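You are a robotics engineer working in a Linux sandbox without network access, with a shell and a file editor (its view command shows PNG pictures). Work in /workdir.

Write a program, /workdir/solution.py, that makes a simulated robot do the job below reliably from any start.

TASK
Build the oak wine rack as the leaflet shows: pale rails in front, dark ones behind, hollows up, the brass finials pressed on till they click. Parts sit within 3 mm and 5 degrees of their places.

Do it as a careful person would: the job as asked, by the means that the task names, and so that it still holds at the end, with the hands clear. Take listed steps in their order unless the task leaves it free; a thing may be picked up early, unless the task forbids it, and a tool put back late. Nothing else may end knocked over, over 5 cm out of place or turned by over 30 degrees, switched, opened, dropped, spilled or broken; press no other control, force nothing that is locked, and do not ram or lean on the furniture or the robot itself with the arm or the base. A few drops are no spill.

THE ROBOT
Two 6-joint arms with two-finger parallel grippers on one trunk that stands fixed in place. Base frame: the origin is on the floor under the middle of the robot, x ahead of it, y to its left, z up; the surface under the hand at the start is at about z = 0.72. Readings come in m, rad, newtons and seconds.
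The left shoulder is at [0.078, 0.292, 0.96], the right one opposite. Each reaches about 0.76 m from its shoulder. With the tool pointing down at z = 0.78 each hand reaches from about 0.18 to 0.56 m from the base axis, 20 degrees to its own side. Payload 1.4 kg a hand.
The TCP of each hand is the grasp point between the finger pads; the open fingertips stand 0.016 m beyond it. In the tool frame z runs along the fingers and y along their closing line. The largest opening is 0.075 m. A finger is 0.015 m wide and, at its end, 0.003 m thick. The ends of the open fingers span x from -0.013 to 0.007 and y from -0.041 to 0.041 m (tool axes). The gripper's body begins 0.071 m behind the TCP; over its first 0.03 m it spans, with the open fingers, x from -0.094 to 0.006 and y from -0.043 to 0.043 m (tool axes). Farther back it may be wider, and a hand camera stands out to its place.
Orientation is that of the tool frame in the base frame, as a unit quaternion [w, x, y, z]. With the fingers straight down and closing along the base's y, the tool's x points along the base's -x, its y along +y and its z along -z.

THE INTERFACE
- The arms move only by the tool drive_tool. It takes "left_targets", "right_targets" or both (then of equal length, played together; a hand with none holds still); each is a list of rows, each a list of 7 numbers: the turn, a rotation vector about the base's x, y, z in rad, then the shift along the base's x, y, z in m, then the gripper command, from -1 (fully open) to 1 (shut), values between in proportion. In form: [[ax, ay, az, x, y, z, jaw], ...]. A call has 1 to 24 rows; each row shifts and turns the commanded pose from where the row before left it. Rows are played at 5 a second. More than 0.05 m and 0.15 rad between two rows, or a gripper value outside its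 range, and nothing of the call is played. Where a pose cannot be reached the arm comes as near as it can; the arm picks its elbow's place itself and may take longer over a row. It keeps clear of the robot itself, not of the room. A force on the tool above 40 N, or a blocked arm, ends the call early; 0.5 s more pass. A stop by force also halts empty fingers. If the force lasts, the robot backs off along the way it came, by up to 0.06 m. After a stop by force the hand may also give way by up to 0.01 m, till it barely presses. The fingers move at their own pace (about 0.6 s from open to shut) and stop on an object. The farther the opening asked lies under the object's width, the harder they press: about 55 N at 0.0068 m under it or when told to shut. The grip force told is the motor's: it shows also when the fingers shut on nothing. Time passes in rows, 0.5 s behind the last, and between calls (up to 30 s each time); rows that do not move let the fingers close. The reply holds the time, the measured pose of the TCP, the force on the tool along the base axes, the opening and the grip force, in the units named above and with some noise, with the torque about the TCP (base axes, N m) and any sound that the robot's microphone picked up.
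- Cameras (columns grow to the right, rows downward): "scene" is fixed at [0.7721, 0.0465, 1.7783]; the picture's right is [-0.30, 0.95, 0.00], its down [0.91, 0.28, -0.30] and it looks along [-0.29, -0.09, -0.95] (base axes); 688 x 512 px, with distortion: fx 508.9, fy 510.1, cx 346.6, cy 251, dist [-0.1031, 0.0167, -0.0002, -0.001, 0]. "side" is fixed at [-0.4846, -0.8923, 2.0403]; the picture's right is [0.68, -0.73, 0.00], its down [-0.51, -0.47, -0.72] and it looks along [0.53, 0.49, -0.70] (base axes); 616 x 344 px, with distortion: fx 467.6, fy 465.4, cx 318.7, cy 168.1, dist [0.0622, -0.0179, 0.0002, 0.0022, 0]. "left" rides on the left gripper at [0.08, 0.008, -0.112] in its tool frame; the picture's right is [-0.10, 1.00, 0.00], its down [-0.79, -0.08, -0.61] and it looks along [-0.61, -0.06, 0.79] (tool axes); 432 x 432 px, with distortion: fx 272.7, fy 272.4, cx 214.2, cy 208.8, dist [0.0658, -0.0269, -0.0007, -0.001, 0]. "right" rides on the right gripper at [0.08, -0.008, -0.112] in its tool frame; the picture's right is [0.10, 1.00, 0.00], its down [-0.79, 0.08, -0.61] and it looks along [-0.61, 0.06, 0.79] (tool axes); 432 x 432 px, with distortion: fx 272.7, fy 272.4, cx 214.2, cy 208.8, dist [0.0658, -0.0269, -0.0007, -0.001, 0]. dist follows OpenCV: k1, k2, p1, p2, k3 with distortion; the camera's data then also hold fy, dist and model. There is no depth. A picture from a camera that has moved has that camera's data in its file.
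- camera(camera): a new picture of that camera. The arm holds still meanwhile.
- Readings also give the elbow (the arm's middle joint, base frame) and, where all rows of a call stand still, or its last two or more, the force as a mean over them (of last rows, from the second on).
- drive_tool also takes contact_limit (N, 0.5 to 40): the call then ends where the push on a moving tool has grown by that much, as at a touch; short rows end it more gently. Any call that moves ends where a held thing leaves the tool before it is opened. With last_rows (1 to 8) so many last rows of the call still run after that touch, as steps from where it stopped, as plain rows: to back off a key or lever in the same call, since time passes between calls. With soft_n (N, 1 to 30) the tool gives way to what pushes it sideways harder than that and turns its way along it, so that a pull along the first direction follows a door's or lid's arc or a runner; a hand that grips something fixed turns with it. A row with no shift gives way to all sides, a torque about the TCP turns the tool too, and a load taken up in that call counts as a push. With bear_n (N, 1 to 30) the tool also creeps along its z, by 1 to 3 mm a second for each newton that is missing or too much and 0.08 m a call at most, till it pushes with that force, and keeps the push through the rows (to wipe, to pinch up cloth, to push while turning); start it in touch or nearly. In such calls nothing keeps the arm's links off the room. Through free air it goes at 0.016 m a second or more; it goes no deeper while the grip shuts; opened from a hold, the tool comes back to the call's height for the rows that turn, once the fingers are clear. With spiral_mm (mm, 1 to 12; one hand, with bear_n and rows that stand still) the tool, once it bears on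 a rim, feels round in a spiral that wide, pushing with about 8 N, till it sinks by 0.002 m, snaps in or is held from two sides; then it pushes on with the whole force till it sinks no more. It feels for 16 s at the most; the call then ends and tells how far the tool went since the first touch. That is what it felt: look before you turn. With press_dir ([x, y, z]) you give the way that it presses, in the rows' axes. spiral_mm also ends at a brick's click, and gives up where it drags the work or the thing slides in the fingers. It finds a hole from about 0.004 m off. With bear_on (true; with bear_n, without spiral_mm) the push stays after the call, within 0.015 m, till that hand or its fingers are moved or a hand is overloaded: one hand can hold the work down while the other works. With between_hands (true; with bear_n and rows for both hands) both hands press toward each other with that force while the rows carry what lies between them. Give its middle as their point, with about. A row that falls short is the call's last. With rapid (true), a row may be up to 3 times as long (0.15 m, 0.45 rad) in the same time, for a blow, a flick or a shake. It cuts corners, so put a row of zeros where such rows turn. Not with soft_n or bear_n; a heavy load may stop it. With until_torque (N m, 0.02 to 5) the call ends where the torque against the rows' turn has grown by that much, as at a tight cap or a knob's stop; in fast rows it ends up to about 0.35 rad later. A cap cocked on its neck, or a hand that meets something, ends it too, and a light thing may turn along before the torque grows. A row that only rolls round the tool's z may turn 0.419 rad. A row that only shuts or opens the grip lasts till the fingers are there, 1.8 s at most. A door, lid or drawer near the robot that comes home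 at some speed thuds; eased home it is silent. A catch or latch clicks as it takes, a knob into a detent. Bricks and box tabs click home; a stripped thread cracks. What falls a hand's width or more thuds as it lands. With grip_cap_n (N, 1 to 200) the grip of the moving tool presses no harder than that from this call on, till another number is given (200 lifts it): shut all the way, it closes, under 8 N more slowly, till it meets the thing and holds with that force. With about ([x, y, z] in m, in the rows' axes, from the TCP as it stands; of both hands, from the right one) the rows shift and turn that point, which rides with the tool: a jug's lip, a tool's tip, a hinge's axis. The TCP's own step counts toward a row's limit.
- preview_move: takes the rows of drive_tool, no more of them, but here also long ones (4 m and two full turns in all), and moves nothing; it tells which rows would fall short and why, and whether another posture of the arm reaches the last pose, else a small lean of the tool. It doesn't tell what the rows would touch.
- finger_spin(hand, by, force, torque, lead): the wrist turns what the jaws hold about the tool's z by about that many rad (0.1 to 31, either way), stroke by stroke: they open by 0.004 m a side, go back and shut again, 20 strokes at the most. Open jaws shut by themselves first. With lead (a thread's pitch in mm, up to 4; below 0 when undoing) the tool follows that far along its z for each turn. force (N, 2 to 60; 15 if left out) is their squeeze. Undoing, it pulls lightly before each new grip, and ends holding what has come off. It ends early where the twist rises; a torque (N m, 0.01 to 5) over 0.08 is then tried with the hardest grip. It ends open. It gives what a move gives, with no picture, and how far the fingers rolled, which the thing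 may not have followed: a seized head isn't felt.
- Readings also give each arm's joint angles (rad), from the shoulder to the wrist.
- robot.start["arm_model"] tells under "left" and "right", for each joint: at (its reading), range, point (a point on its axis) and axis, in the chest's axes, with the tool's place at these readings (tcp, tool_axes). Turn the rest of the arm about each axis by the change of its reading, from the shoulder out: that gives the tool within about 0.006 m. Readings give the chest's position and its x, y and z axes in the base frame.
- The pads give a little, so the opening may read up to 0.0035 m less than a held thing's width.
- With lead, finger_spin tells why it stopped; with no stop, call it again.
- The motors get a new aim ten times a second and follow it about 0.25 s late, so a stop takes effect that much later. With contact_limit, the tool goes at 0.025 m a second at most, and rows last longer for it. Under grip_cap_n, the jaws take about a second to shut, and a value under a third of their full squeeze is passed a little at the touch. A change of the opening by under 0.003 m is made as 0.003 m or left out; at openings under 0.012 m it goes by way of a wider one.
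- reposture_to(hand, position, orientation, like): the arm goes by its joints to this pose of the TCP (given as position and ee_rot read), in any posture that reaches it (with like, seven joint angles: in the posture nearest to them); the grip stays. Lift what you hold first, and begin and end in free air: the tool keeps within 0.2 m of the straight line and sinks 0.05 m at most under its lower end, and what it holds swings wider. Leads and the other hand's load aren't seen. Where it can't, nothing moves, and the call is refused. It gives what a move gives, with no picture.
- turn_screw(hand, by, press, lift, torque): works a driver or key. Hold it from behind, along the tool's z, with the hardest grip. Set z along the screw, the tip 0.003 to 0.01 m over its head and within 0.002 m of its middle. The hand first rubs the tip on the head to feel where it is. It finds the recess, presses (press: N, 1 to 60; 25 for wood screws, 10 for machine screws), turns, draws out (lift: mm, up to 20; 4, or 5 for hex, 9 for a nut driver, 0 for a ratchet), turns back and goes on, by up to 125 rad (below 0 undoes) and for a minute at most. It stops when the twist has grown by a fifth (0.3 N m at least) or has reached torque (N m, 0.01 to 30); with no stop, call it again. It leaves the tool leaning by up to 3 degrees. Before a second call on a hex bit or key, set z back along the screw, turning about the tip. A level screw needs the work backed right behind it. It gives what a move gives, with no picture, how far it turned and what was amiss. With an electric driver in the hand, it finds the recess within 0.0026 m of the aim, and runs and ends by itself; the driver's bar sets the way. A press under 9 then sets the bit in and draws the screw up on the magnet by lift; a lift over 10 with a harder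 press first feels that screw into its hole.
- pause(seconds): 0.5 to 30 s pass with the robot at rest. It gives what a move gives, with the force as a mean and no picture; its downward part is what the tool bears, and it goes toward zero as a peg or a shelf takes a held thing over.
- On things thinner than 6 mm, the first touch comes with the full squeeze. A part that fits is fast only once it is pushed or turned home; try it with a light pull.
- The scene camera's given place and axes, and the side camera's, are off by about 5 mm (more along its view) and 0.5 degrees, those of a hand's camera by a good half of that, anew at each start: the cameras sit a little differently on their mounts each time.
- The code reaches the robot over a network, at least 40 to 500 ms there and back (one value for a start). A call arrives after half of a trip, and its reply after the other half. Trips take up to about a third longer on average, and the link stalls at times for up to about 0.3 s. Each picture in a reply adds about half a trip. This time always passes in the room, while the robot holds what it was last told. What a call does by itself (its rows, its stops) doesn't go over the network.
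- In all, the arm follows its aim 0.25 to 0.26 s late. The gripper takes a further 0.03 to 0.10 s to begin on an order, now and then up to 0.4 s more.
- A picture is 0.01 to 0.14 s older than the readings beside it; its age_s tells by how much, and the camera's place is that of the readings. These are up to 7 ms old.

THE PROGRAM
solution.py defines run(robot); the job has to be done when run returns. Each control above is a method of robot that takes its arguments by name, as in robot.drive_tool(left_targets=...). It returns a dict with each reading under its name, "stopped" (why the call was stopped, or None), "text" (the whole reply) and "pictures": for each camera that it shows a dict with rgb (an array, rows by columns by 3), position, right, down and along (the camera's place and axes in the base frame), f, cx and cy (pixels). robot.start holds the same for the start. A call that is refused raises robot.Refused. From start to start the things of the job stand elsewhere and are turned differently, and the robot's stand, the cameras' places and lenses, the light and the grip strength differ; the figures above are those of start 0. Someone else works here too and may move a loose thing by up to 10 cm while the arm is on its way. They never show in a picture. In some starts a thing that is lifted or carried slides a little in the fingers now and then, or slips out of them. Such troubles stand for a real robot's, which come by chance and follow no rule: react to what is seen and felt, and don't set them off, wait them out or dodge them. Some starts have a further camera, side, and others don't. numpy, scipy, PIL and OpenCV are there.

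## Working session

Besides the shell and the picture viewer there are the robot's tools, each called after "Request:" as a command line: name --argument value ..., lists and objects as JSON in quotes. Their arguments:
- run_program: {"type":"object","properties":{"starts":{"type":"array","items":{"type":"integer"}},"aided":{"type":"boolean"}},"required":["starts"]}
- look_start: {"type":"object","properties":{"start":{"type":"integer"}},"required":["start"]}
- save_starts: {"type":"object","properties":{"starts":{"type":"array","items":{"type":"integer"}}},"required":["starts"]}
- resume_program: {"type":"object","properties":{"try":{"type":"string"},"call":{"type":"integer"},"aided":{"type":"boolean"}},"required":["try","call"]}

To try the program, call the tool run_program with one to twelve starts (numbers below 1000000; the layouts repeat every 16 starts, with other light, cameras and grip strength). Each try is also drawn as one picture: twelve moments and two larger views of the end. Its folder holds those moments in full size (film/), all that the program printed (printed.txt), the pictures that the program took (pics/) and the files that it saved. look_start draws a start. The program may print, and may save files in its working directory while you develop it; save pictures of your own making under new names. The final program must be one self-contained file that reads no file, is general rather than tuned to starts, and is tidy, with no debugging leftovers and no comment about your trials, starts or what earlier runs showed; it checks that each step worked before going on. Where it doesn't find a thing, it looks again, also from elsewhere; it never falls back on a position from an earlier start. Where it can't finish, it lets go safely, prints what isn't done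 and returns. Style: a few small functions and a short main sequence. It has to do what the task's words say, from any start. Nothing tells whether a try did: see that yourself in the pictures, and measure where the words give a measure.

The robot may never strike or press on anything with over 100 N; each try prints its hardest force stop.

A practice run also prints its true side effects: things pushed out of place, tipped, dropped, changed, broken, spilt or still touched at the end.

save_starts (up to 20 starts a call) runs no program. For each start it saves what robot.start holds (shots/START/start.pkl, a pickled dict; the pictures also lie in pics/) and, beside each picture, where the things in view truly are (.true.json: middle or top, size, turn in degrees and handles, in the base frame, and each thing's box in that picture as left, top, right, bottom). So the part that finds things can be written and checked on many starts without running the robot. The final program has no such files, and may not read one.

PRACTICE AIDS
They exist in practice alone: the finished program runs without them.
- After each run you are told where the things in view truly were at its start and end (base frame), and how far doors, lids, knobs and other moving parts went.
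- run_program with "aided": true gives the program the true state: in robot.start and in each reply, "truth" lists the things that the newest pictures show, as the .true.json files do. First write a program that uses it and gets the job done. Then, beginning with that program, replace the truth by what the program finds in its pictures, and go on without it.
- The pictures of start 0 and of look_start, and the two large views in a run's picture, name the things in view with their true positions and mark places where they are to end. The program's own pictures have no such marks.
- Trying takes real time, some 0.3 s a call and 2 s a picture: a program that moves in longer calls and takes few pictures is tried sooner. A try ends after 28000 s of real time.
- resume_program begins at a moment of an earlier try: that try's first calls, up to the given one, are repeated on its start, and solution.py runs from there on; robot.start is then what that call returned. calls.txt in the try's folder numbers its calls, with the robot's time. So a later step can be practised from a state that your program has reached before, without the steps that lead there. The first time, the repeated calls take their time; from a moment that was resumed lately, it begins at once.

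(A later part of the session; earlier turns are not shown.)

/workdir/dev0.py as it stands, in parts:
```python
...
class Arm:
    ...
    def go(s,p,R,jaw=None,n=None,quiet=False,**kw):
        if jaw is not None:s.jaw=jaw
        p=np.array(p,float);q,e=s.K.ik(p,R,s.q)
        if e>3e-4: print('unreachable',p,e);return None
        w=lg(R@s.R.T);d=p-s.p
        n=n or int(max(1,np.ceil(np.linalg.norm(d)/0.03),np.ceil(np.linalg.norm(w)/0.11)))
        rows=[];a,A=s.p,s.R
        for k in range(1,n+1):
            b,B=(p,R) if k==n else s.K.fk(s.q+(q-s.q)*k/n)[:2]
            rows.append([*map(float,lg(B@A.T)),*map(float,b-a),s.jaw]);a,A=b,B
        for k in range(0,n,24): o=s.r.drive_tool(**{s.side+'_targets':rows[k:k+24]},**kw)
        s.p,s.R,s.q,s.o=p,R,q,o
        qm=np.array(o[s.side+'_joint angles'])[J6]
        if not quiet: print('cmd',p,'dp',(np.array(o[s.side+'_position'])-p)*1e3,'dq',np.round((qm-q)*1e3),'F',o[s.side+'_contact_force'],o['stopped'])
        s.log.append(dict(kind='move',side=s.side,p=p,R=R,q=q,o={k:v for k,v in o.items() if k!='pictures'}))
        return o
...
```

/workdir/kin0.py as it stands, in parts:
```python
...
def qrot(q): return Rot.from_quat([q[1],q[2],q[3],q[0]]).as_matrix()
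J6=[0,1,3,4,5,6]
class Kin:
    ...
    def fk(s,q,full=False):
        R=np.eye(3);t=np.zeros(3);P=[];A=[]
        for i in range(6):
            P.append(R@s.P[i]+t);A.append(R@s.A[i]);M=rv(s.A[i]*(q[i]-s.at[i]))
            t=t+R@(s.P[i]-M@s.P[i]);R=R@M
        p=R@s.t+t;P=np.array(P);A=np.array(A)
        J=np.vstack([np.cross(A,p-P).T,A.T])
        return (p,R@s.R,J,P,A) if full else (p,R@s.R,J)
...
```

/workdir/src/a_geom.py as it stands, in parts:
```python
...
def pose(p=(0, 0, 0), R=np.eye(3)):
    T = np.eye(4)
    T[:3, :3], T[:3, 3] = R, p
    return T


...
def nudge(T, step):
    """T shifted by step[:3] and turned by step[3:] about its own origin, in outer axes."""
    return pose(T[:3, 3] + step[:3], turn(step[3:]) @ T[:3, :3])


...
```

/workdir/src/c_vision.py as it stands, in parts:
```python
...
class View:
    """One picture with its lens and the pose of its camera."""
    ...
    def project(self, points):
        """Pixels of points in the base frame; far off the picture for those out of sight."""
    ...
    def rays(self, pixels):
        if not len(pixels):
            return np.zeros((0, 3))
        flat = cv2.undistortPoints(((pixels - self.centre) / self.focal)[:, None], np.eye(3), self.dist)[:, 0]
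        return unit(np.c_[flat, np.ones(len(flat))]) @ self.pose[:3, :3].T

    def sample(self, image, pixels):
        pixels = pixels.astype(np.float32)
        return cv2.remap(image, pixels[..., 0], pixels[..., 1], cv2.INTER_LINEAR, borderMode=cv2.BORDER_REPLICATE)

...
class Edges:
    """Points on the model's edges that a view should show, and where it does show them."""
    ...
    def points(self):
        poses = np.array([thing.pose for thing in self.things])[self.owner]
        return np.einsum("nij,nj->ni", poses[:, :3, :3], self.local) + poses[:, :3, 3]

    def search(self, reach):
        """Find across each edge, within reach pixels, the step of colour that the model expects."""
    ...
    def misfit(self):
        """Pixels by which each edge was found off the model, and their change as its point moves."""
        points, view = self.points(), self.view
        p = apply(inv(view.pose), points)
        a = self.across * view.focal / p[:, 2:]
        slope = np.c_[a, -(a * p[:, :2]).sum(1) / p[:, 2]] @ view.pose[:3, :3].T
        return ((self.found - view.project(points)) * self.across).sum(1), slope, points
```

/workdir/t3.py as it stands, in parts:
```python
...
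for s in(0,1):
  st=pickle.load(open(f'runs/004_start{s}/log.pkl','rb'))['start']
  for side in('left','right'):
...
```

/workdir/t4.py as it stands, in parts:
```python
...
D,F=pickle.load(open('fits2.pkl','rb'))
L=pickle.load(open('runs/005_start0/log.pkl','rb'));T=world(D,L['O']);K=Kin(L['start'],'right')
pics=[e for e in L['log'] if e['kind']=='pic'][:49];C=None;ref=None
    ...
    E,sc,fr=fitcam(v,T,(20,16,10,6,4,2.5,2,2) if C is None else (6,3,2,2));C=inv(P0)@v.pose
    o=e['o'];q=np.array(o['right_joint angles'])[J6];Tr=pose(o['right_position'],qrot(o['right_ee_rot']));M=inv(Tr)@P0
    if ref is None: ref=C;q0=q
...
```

View /workdir/v/a.png

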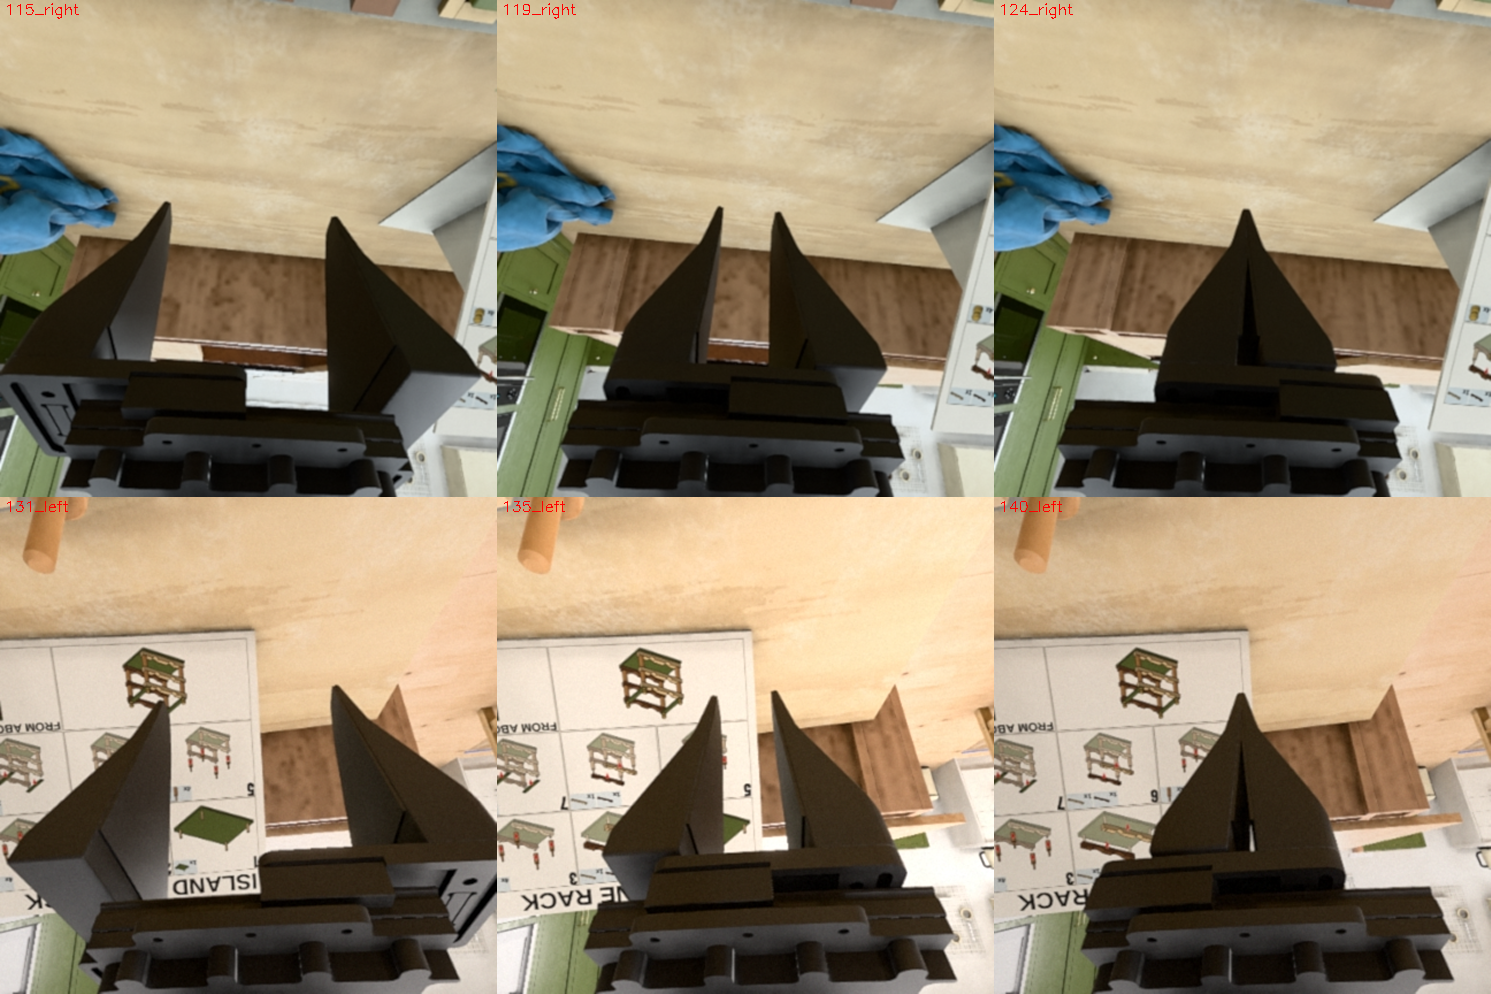

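```bash
cd /workdir
cat > t5.py <<'E'
exec(open('dv.py').read())
from kin0 import Kin,J6,qrot
L=pickle.load(open('runs/005_start0/log.pkl','rb'))
pics=[e for e in L['log'] if e['kind']=='pic'][49:];rows=[]
for side,off,sel in[('left',(-2.2,-1.5,3.7),(6,8,10)),('right',(2,-2.5,0),(0,2,4))]:
  ims=[]
  for k in sel:
    e=pics[k];v=View(e['c']);o=e['o'];Tr=pose(o[side+'_position'],qrot(o[side+'_ee_rot']));v.pose=nudge(inv(Tr)@v.pose,np.r_[np.array(off)*1e-3,0,0,0])
    zz,yy=np.meshgrid(np.arange(0.025,-0.095,-0.00025),np.arange(-0.07,0.07,0.00025),indexing='ij')
    px=v.project(np.c_[np.full(zz.size,0.005),yy.ravel(),zz.ravel()]).reshape(*zz.shape,2)
    im=(255*(v.sample(v.rgb,px)/255.)**0.5).astype(np.uint8)[...,::-1].copy()
    for z in np.arange(0.02,-0.09,-0.01):r=int(round((0.025-z)/0.00025));im[r,::4]=(0,0,255);cv2.putText(im,'%d'%round(z*1e3),(0,r),0,0.4,(0,255,255))
    for y in np.arange(-0.06,0.07,0.01):c=int(round((y+0.07)/0.00025));im[::4,c]=(0,0,255);cv2.putText(im,'%d'%round(y*1e3),(c,10),0,0.4,(255,0,0))
    ims.append(im)
  rows.append(np.hstack(ims))
cv2.imwrite('v/a.png',np.vstack(rows))
for s in (0,1):
  L=pickle.load(open(f'runs/004_start{s}/log.pkl','rb'))
  for side in('left','right'):
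    K=Kin(L['start'],side);A=[];B=[]
    for e in L['log']:
        if e['kind']=='move' and e['side']==side:
            o=e['o'];q=np.array(o[side+'_joint angles'])[J6];J=K.fk(q)[2];A.append(e['q']-q);B.append(J.T@np.r_[o[side+'_contact_force'],o[side+'_ft_torque']])
    A=np.array(A);B=np.array(B);print(s,side,[np.polyfit(A[:,i],B[:,i],1).round(2).tolist() for i in range(6)],[round(np.corrcoef(A[:,i],B[:,i])[0,1],2).item() for i in range(6)])
    print('   lag pct',(np.percentile(A[-22:],[15,85],axis=0)*1e3).round().tolist())
E
export OMP_NUM_THREADS=1; python3 t5.py
```

```text
0 left [[-6.07, 0.01], [13.11, 0.11], [-49.44, 0.17], [15.9, 0.12], [-1.7, -0.01], [-3.43, -0.01]] [-0.09, 0.4, -0.73, 0.33, -0.15, -0.37]
   lag pct [[-6.0, -16.0, -14.0, -11.0, -13.0, -10.0], [5.0, 17.0, 16.0, 16.0, 11.0, 9.0]]
0 right [[13.57, 0.03], [18.01, 0.23], [-64.41, 0.11], [13.34, 0.11], [-1.91, 0.0], [-3.15, 0.04]] [0.34, 0.73, -0.88, 0.24, -0.19, -0.27]
   lag pct [[-6.0, -19.0, -14.0, -13.0, -10.0, -7.0], [7.0, 14.0, 11.0, 15.0, 10.0, 10.0]]
1 left [[-17.96, -0.01], [4.96, -0.0], [-53.32, -0.13], [24.65, 0.03], [-1.06, -0.0], [-5.04, -0.01]] [-0.3, 0.17, -0.82, 0.48, -0.09, -0.52]
   lag pct [[-6.0, -17.0, -16.0, -10.0, -11.0, -7.0], [6.0, 15.0, 9.0, 14.0, 12.0, 8.0]]
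1 right [[-17.34, 0.01], [10.53, 0.13], [-50.84, 0.12], [24.26, 0.0], [1.37, -0.01], [-5.1, 0.01]] [-0.2, 0.38, -0.67, 0.53, 0.1, -0.54]
   lag pct [[-5.0, -22.0, -11.0, -14.0, -11.0, -11.0], [4.0, 13.0, 14.0, 14.0, 9.0, 12.0]]
```

View /workdir/v/a.png

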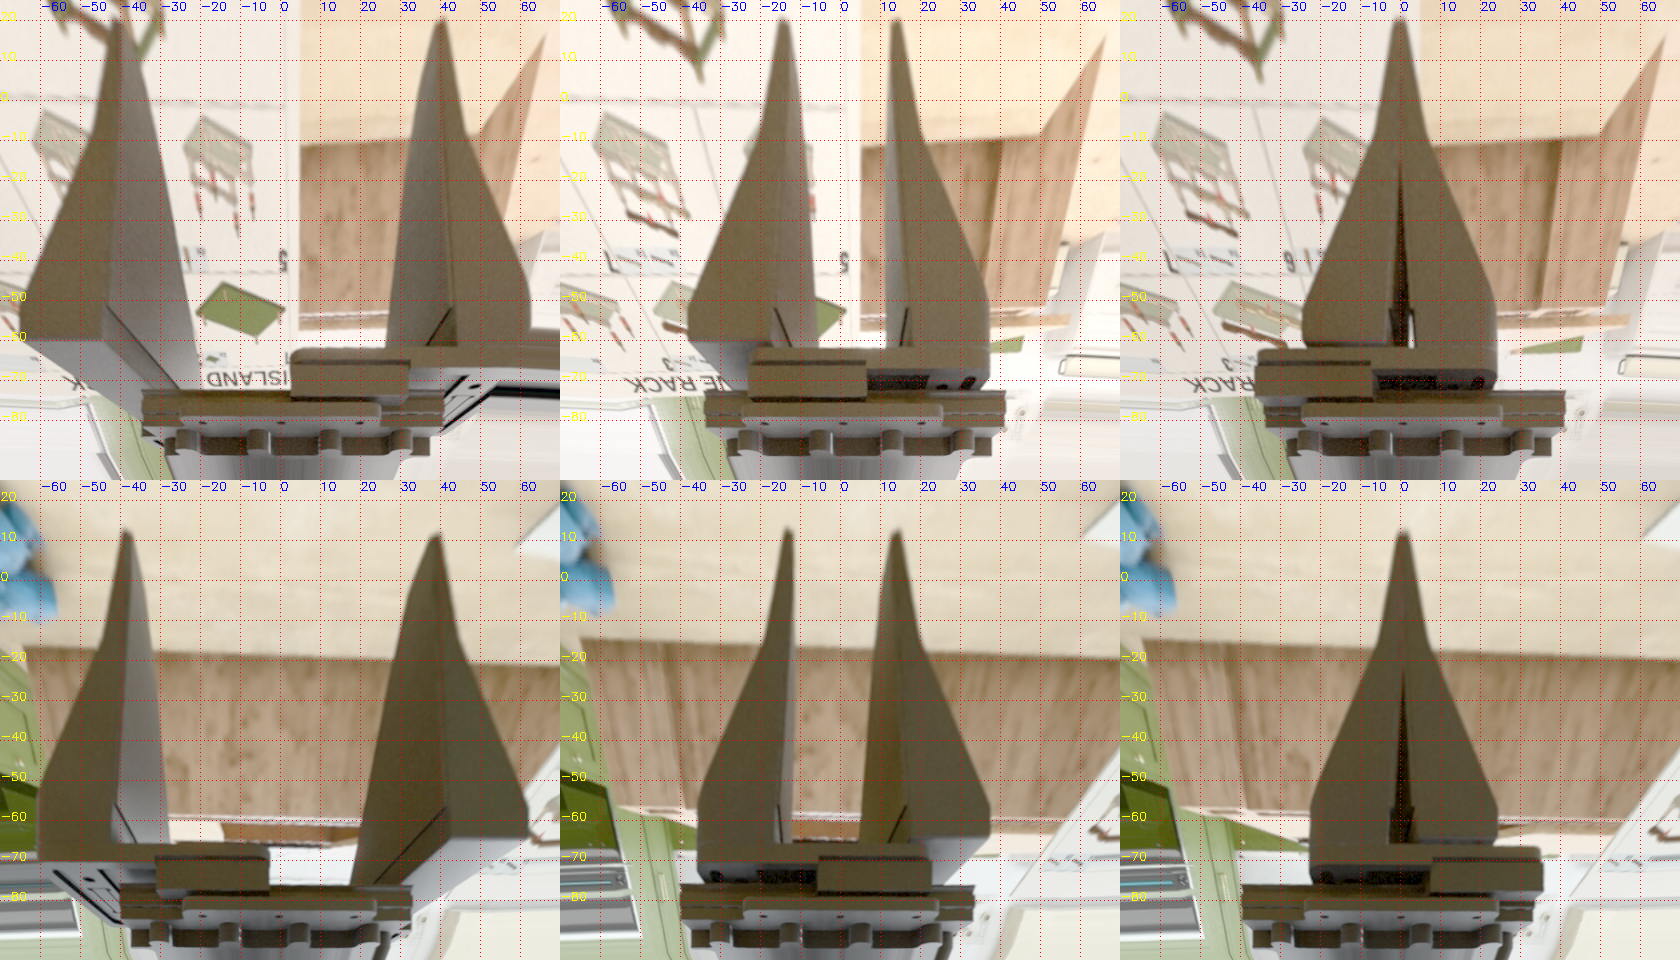

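```bash
cd /workdir; cp -r src src_old; sed -i 's#src/#src_old/#g' geo_fit.py dv.py
cat > src/a_geom.py <<'E'
"""Builds the oak wine rack: three tiers of rails on posts, two side ties and four finials.

The arms are soft and their readings are some degrees off, so every pose comes from the pictures:
a model of the kit is fitted to the edges that the cameras show, and the same fit calibrates the arms.
"""
import itertools
from dataclasses import dataclass, field

import cv2
import numpy as np
from scipy.spatial import ConvexHull, cKDTree
from scipy.spatial.transform import Rotation

# ---------------------------------------------------------------- geometry

X, Y, Z = np.eye(3)
DOWN = np.diag([-1.0, 1.0, -1.0])
MM, DEG = 0.001, np.pi / 180


def unit(v):
    return v / (np.linalg.norm(v, axis=-1, keepdims=True) + 1e-12)


def turn(w):
    """Rotation matrix of a rotation vector."""
    return cv2.Rodrigues(np.asarray(w, float))[0]


def turn_of(R):
    """Rotation vector of a rotation matrix."""
    return Rotation.from_matrix(R).as_rotvec()


def pose(p=(0, 0, 0), R=np.eye(3)):
    T = np.eye(4)
    T[:3, :3], T[:3, 3] = R, p
    return T


def inv(T):
    return pose(-T[:3, :3].T @ T[:3, 3], T[:3, :3].T)


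def apply(T, points):
    return np.asarray(points, float) @ T[:3, :3].T + T[:3, 3]


def nudge(T, step):
    """T shifted by step[:3] and turned by step[3:] about its own origin, in outer axes."""
    return pose(T[:3, 3] + step[:3], turn(step[3:]) @ T[:3, :3])


def gap(A, B):
    """The step that nudges pose B onto pose A."""
    return np.r_[A[:3, 3] - B[:3, 3], turn_of(A[:3, :3] @ B[:3, :3].T)]


def spread(shift, angle, R=np.eye(3)):
    """Covariance of a pose from its deviations along and about the axes R."""
    both = np.kron(np.eye(2), R)
    return both @ np.diag(np.r_[np.ones(3) * shift, np.ones(3) * angle] ** 2) @ both.T
E
cat > src/b_shapes.py <<'E'
# ---------------------------------------------------------------- shapes

PALETTE = {"grey": (140, 140, 135), "green": (112, 132, 72), "pale": (240, 198, 150), "dark": (150, 98, 66),
           "oak": (215, 145, 78), "brass": (225, 180, 75), "table": (212, 178, 125), "hole": (45, 30, 15),
           "black": (45, 43, 43)}


def line(a, b):
    return np.linspace(a, b, max(3, int(np.linalg.norm(np.subtract(b, a)) / MM + 0.37)))


def ring(centre, u, v):
    angle = np.linspace(0, 2 * np.pi, max(24, int(2 * np.pi * np.linalg.norm(u) / MM)))[:, None]
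    return centre + np.cos(angle) * u + np.sin(angle) * v


def beads(lines):
    """Rows of point, step to the next point and number on its polyline."""
    rows = [np.c_[(p[1:] + p[:-1]) / 2, np.diff(p, axis=0), np.arange(len(p) - 1) - len(p) // 2] for p in lines]
    return np.vstack(rows + [np.zeros((0, 7))])


class Solid:
    """The space within some planes and, if it has a radius, round a centre or an axis; less its cuts."""

    def __init__(self, corners, colour, planes=np.zeros((0, 4)), radius=0.0, axis=np.zeros(3), creases=(), cuts=()):
        self.corners, self.colour, self.planes, self.cuts = np.asarray(corners, float), colour, planes, cuts
        self.radius, self.axis, self.creases = radius, axis, creases
        self.centre = (self.corners.min(0) + self.corners.max(0)) / 2
        self.reach = np.linalg.norm(self.corners - self.centre, axis=1).max()
        self.radial = np.eye(3) - np.outer(axis, axis)

    def span(self, origin, rays):
        """Where each ray enters and leaves, and the normal where it enters."""
        near, far, normal = np.full(len(rays), -9.0), np.full(len(rays), 9.0), np.zeros_like(rays)
        if self.radius:
            d, c = rays @ self.radial, (origin - self.centre) @ self.radial
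            a, b = (d * d).sum(1) + 1e-12, d @ c
            disc = b * b - a * (c @ c - self.radius ** 2)
            root = np.sqrt(np.maximum(disc, 0))
            near, far = (-b - root) / a, np.where(disc > 0, (root - b) / a, -9.0)
            normal = (c + near[:, None] * d) / self.radius
        if len(self.planes):
            facing = rays @ self.planes[:, :3].T + 1e-12
            t = -(self.planes[:, :3] @ origin + self.planes[:, 3]) / facing
            enter = np.where(facing < 0, t, -9.0)
            normal = np.where(enter.max(1, keepdims=True) > near[:, None], self.planes[enter.argmax(1), :3], normal)
            near, far = np.maximum(near, enter.max(1)), np.minimum(far, np.where(facing > 0, t, 9.0).min(1))
        return near, far, normal

    def hit(self, origin, rays):
        """Distance, normal and colour of the first surface on each ray."""
        near, far, normal = self.span(origin, rays)
        colour = np.tile(np.array(PALETTE[self.colour], float), (len(rays), 1))
        for cut in self.cuts:
            enter, leave, _ = cut.span(origin, rays)
            inside = (enter < near + 1e-5) & (near < leave)
            near = np.where(inside, leave + 1e-5, near)
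            normal[inside] = unit((cut.centre - origin - near[inside, None] * rays[inside]) @ cut.radial)
            colour[inside] = PALETTE[cut.colour]
        return np.where((near < far) & (near > 0), near, np.inf), normal, colour

    def distance(self, points):
        """How far each point is outside at least, cuts aside; below zero inside."""
        outside = points @ self.planes[:, :3].T + self.planes[:, 3]
        if self.radius:
            outside = np.c_[outside, np.linalg.norm((points - self.centre) @ self.radial, axis=1) - self.radius]
        if self.radius or len(self.planes) == 6:
            return np.minimum(outside.max(1), 0) + np.linalg.norm(np.maximum(outside, 0), axis=1)
        return outside.max(1)

    def outline(self, eye):
        """The rounded edges as seen from eye, as polylines."""
        if not self.radius:
            return []
        sight = (eye - self.centre) @ self.radial
        out, ratio = unit(sight), min(self.radius / (np.linalg.norm(sight) + 1e-9), 0.99)
        foot, width = self.centre + self.radius * ratio * out, self.radius * np.sqrt(1 - ratio ** 2)
        u = unit(np.cross(out, self.axis + [1e-6, 2e-6, 3e-6]))
        if not self.axis.any():
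            return [ring(foot, width * u, width * np.cross(out, u))]
        along = self.axis * np.ptp(self.corners @ self.axis) / 2
        return [line(foot + s * width * u - along, foot + s * width * u + along) for s in (-1, 1)]


def convex(corners, colour, cuts=()):
    hull = ConvexHull(corners)
    creases = [line(*hull.points[np.delete(face, k)]) for i, face in enumerate(hull.simplices)
               for k, j in enumerate(hull.neighbors[i])
               if j > i and hull.equations[i, :3] @ hull.equations[j, :3] < 0.999]
    planes = np.unique(hull.equations.round(7) + 0.0, axis=0)
    return Solid(corners, colour, planes, creases=creases, cuts=cuts)


def box(x, y, z, colour, cuts=()):
    """A box between pairs of bounds, in mm."""
    return convex(np.array(list(itertools.product(x, y, z))) * MM, colour, cuts)


def rod(a, b, radius, colour="hole"):
    """A cylinder along one of the axes, from a to b, in mm."""
    a, b, radius = np.array(a) * MM, np.array(b) * MM, radius * MM
    axis = unit(b - a)
    u, v = np.roll(axis, 1) * radius, np.roll(axis, 2) * radius
    corners = [end + s * u + t * v for end in (a, b) for s in (-1, 1) for t in (-1, 1)]
    planes = np.array([[*-axis, axis @ a], [*axis, -axis @ b]])
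    return Solid(corners, colour, planes, radius, axis, [ring(a, u, v), ring(b, u, v)])


def ball(centre, radius, colour):
    corners = np.array(centre) + radius * np.vstack([np.eye(3), -np.eye(3)])
    return Solid(corners * MM, colour, radius=radius * MM)


class Shape:
    """A union of solids."""

    def __init__(self, solids, lines=()):
        self.solids = solids
        edges = [beads(lines)]
        for solid in solids:
            own = beads(solid.creases)
            for cut in solid.cuts:
                rim = beads(cut.creases)
                own = np.vstack([own[cut.distance(own[:, :3]) > 1e-5], rim[solid.distance(rim[:, :3]) < 1e-5]])
            edges.append(own)
        self.edges = np.vstack(edges)
        self.corners = np.vstack([solid.corners for solid in solids])
        self.centres = np.array([solid.centre for solid in solids])
        self.reaches = np.array([solid.reach for solid in solids])

    def edges_from(self, eye):
        return np.vstack([self.edges, beads([p for solid in self.solids for p in solid.outline(eye)])])

    def distance(self, points):
        return np.min([solid.distance(points) for solid in self.solids], 0)

    def skin(self, step):
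        """Points on and just under the surface, about step apart."""
        low, high = self.corners.min(0), self.corners.max(0)
        axes = [np.linspace(a, b, int((b - a) / step) + 2) for a, b in zip(low, high)]
        grid = np.array(list(itertools.product(*axes)))
        depth = self.distance(grid)
        rims = self.edges[self.edges[:, 6] % round(step / MM) == 0, :3]
        tips = [solid.corners for solid in self.solids if not solid.radius or not solid.axis.any()]
        return np.vstack([grid[(depth < 1e-6) & (depth > -0.7 * step)], rims, *tips])


@dataclass(eq=False)
class Thing:
    kind: str
    shape: Shape
    pose: np.ndarray = field(default_factory=pose)


def cast(things, origin, rays):
    """Distance, index of the thing, normal and colour of what each ray meets first."""
    dist, index = np.full(len(rays), np.inf), np.full(len(rays), -1)
    normal, colour = np.zeros_like(rays), np.zeros_like(rays)
    for i, thing in enumerate(things):
        R = thing.pose[:3, :3]
        eye, local = apply(inv(thing.pose), origin), rays @ R
        for solid in thing.shape.solids:
            sight = solid.centre - eye
            slack = sight @ sight - solid.reach ** 2
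            close = np.flatnonzero(local @ sight > (np.sqrt(slack) if slack > 0 else -9))
            if len(close):
                t, n, c = solid.hit(eye, local[close])
                nearer = t < dist[close]
                k = close[nearer]
                dist[k], index[k], normal[k], colour[k] = t[nearer], i, n[nearer] @ R.T, c[nearer]
    return dist, index, normal, colour


def clearance(things, points, radii=0.0, enough=0.03):
    """The least room between the things and balls of these radii round the points, up to enough."""
    least, radii = enough, np.broadcast_to(radii, len(points))
    low, high = (points - radii[:, None]).min(0), (points + radii[:, None]).max(0)
    for thing in things:
        centres = apply(thing.pose, thing.shape.centres)
        near = np.linalg.norm(centres - np.clip(centres, low, high), axis=1) - thing.shape.reaches < least
        if near.any():
            local = apply(inv(thing.pose), points)
            for k in np.flatnonzero(near):
                solid = thing.shape.solids[k]
                close = ((local - solid.centre) ** 2).sum(1) < (solid.reach + radii + max(least, 0)) ** 2
                if close.any():
                    least = min(least, (solid.distance(local[close]) - radii[close]).min())
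    return least
E
cat > t6.py <<'E'
import pickle,glob
for f in('a_geom','b_shapes','c_vision'):exec(open(f'src/{f}.py').read())
from kin0 import qrot
np.set_printoptions(precision=2,suppress=True,linewidth=200)
D=dict(tz=16.,tv=2.,kz=-12.,kv=6.,bz=-55.,bv=23.5,x0=5.,x1=5.,x2=5.)
def outline(D,w):
    P=[]
    for s in(-1,1):
        pts=np.array([[D['x0'],0,D['tz']],[D['x0'],D['tv'],D['tz']],[D['x1'],D['kv'],D['kz']],[D['x2'],D['bv'],D['bz']]])*MM
        pts[:,1]=s*(pts[:,1]+w/2)
        for a,b,f in[(0,1,np.array([.4,.5,.6])),(1,2,np.linspace(.08,.92,14)),(2,3,np.linspace(.08,.85,22))]:
            d=pts[b]-pts[a];P+=[np.r_[pts[a]+d*t,unit(d)*s*MM] for t in f]
    return np.array(P)
cams=[]
def mk(c,o,side):
    v=View(c);v.pose=inv(pose(o[side+'_position'],qrot(o[side+'_ee_rot'])))@v.pose;return v,o[side+'_gripper_width']
for s in range(16):
    st=pickle.load(open(f'shots/{s}/start.pkl','rb'))
    for side in('left','right'):cams.append([mk(st['pictures'][side],st,side)])
pics=[e for e in pickle.load(open('runs/005_start0/log.pkl','rb'))['log'] if e['kind']=='pic'][49:]
cams[1]+=[mk(e['c'],e['o'],'right') for e in pics[:6]];cams[0]+=[mk(e['c'],e['o'],'left') for e in pics[6:]]
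M0=[c[0][0].pose.copy() for c in cams];X6=[np.zeros(6) for c in cams];K=list(D)
W=np.linalg.inv(spread(3*MM,0.3*DEG))
for reach in[14,14,10,8,6,4,3,2,2,2]:
    H=np.eye(len(K))/4;g=np.zeros(len(K));fr=[]
    for i,c in enumerate(cams):
        R=[];JC=[];JD=[];WW=[]
        for v,w in c:
            v.pose=nudge(M0[i],X6[i]);P=outline(D,w);E=Edges.__new__(Edges);E.view=v;E.things=[Thing('',None)];E.owner=np.zeros(len(P),int);E.local=P[:,:3]
            E.across=unit(v.project(P[:,:3]+P[:,3:])-v.project(P[:,:3]))@[[0,-1],[1,0]];E.contrast=np.tile([1.,0.1,0.1],(len(P),1));E.search(reach)
            r,s,p=E.misfit();R.append(r);JC.append(-np.c_[s,np.cross(p-v.pose[:3,3],s)]);WW.append(E.weight/(1+(r/(reach/3))**2)/(reach/2)**2)
            JD.append(np.array([((outline({**D,k:D[k]+.01},w)[:,:3]-p)/.01*s).sum(1) for k in K]).T)
        r,Jc,Jd,w=np.concatenate(R),np.vstack(JC),np.vstack(JD),np.concatenate(WW);fr.append(((np.abs(r)<0.7)&(w>0)).mean())
        A=Jc.T@(Jc*w[:,None])+W;B=Jc.T@(Jd*w[:,None]);b=Jc.T@(w*r)-W@X6[i]
        X6[i]=X6[i]+np.linalg.solve(A,b);H+=Jd.T@(Jd*w[:,None])-B.T@np.linalg.solve(A,B);g+=Jd.T@(w*r)-B.T@np.linalg.solve(A,b)
    if reach<12:
        for k,x in zip(K,np.linalg.solve(H,g)):D[k]+=x
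print({k:round(float(x),2) for k,x in D.items()},np.array(fr));X6=np.array(X6)*1e3;print(X6.mean(0),X6.std(0));print(X6[:4])
print(np.mean([m for m in M0[0::2]],0).round(4).tolist())
E
export OMP_NUM_THREADS=1; python3 t6.py
```

```text
{'tz': 13.91, 'tv': 2.42, 'kz': -12.47, 'kv': 7.18, 'bz': -56.13, 'bv': 25.12, 'x0': 6.1, 'x1': 6.01, 'x2': 6.27} [0.85 0.86 1.   0.99 0.97 0.99 0.97 1.   1.   1.   0.92 1.   0.96 0.99 0.97 1.   1.   1.   1.   0.99 1.   1.   0.99 0.95 1.   1.   0.96 0.97 1.   0.99 1.   1.  ]
[ 0.04 -0.07  0.   -0.05 -0.06 -0.14] [2.78 1.81 3.24 2.51 2.61 1.52]
[[-4.08 -1.78  3.56 -1.62 -5.31 -0.32]
 [ 2.35 -2.74  2.04  2.85  3.59 -1.32]
 [-0.07  0.21  1.21  0.33 -2.23 -0.09]
 [-3.29 -1.6   5.07 -2.42 -2.89  2.34]]
[[-0.0969, -0.7871, -0.6092, 0.0801], [0.9953, -0.0769, -0.0589, 0.0079], [-0.0005, -0.6121, 0.7908, -0.1119], [0.0, 0.0, 0.0, 1.0]]
```

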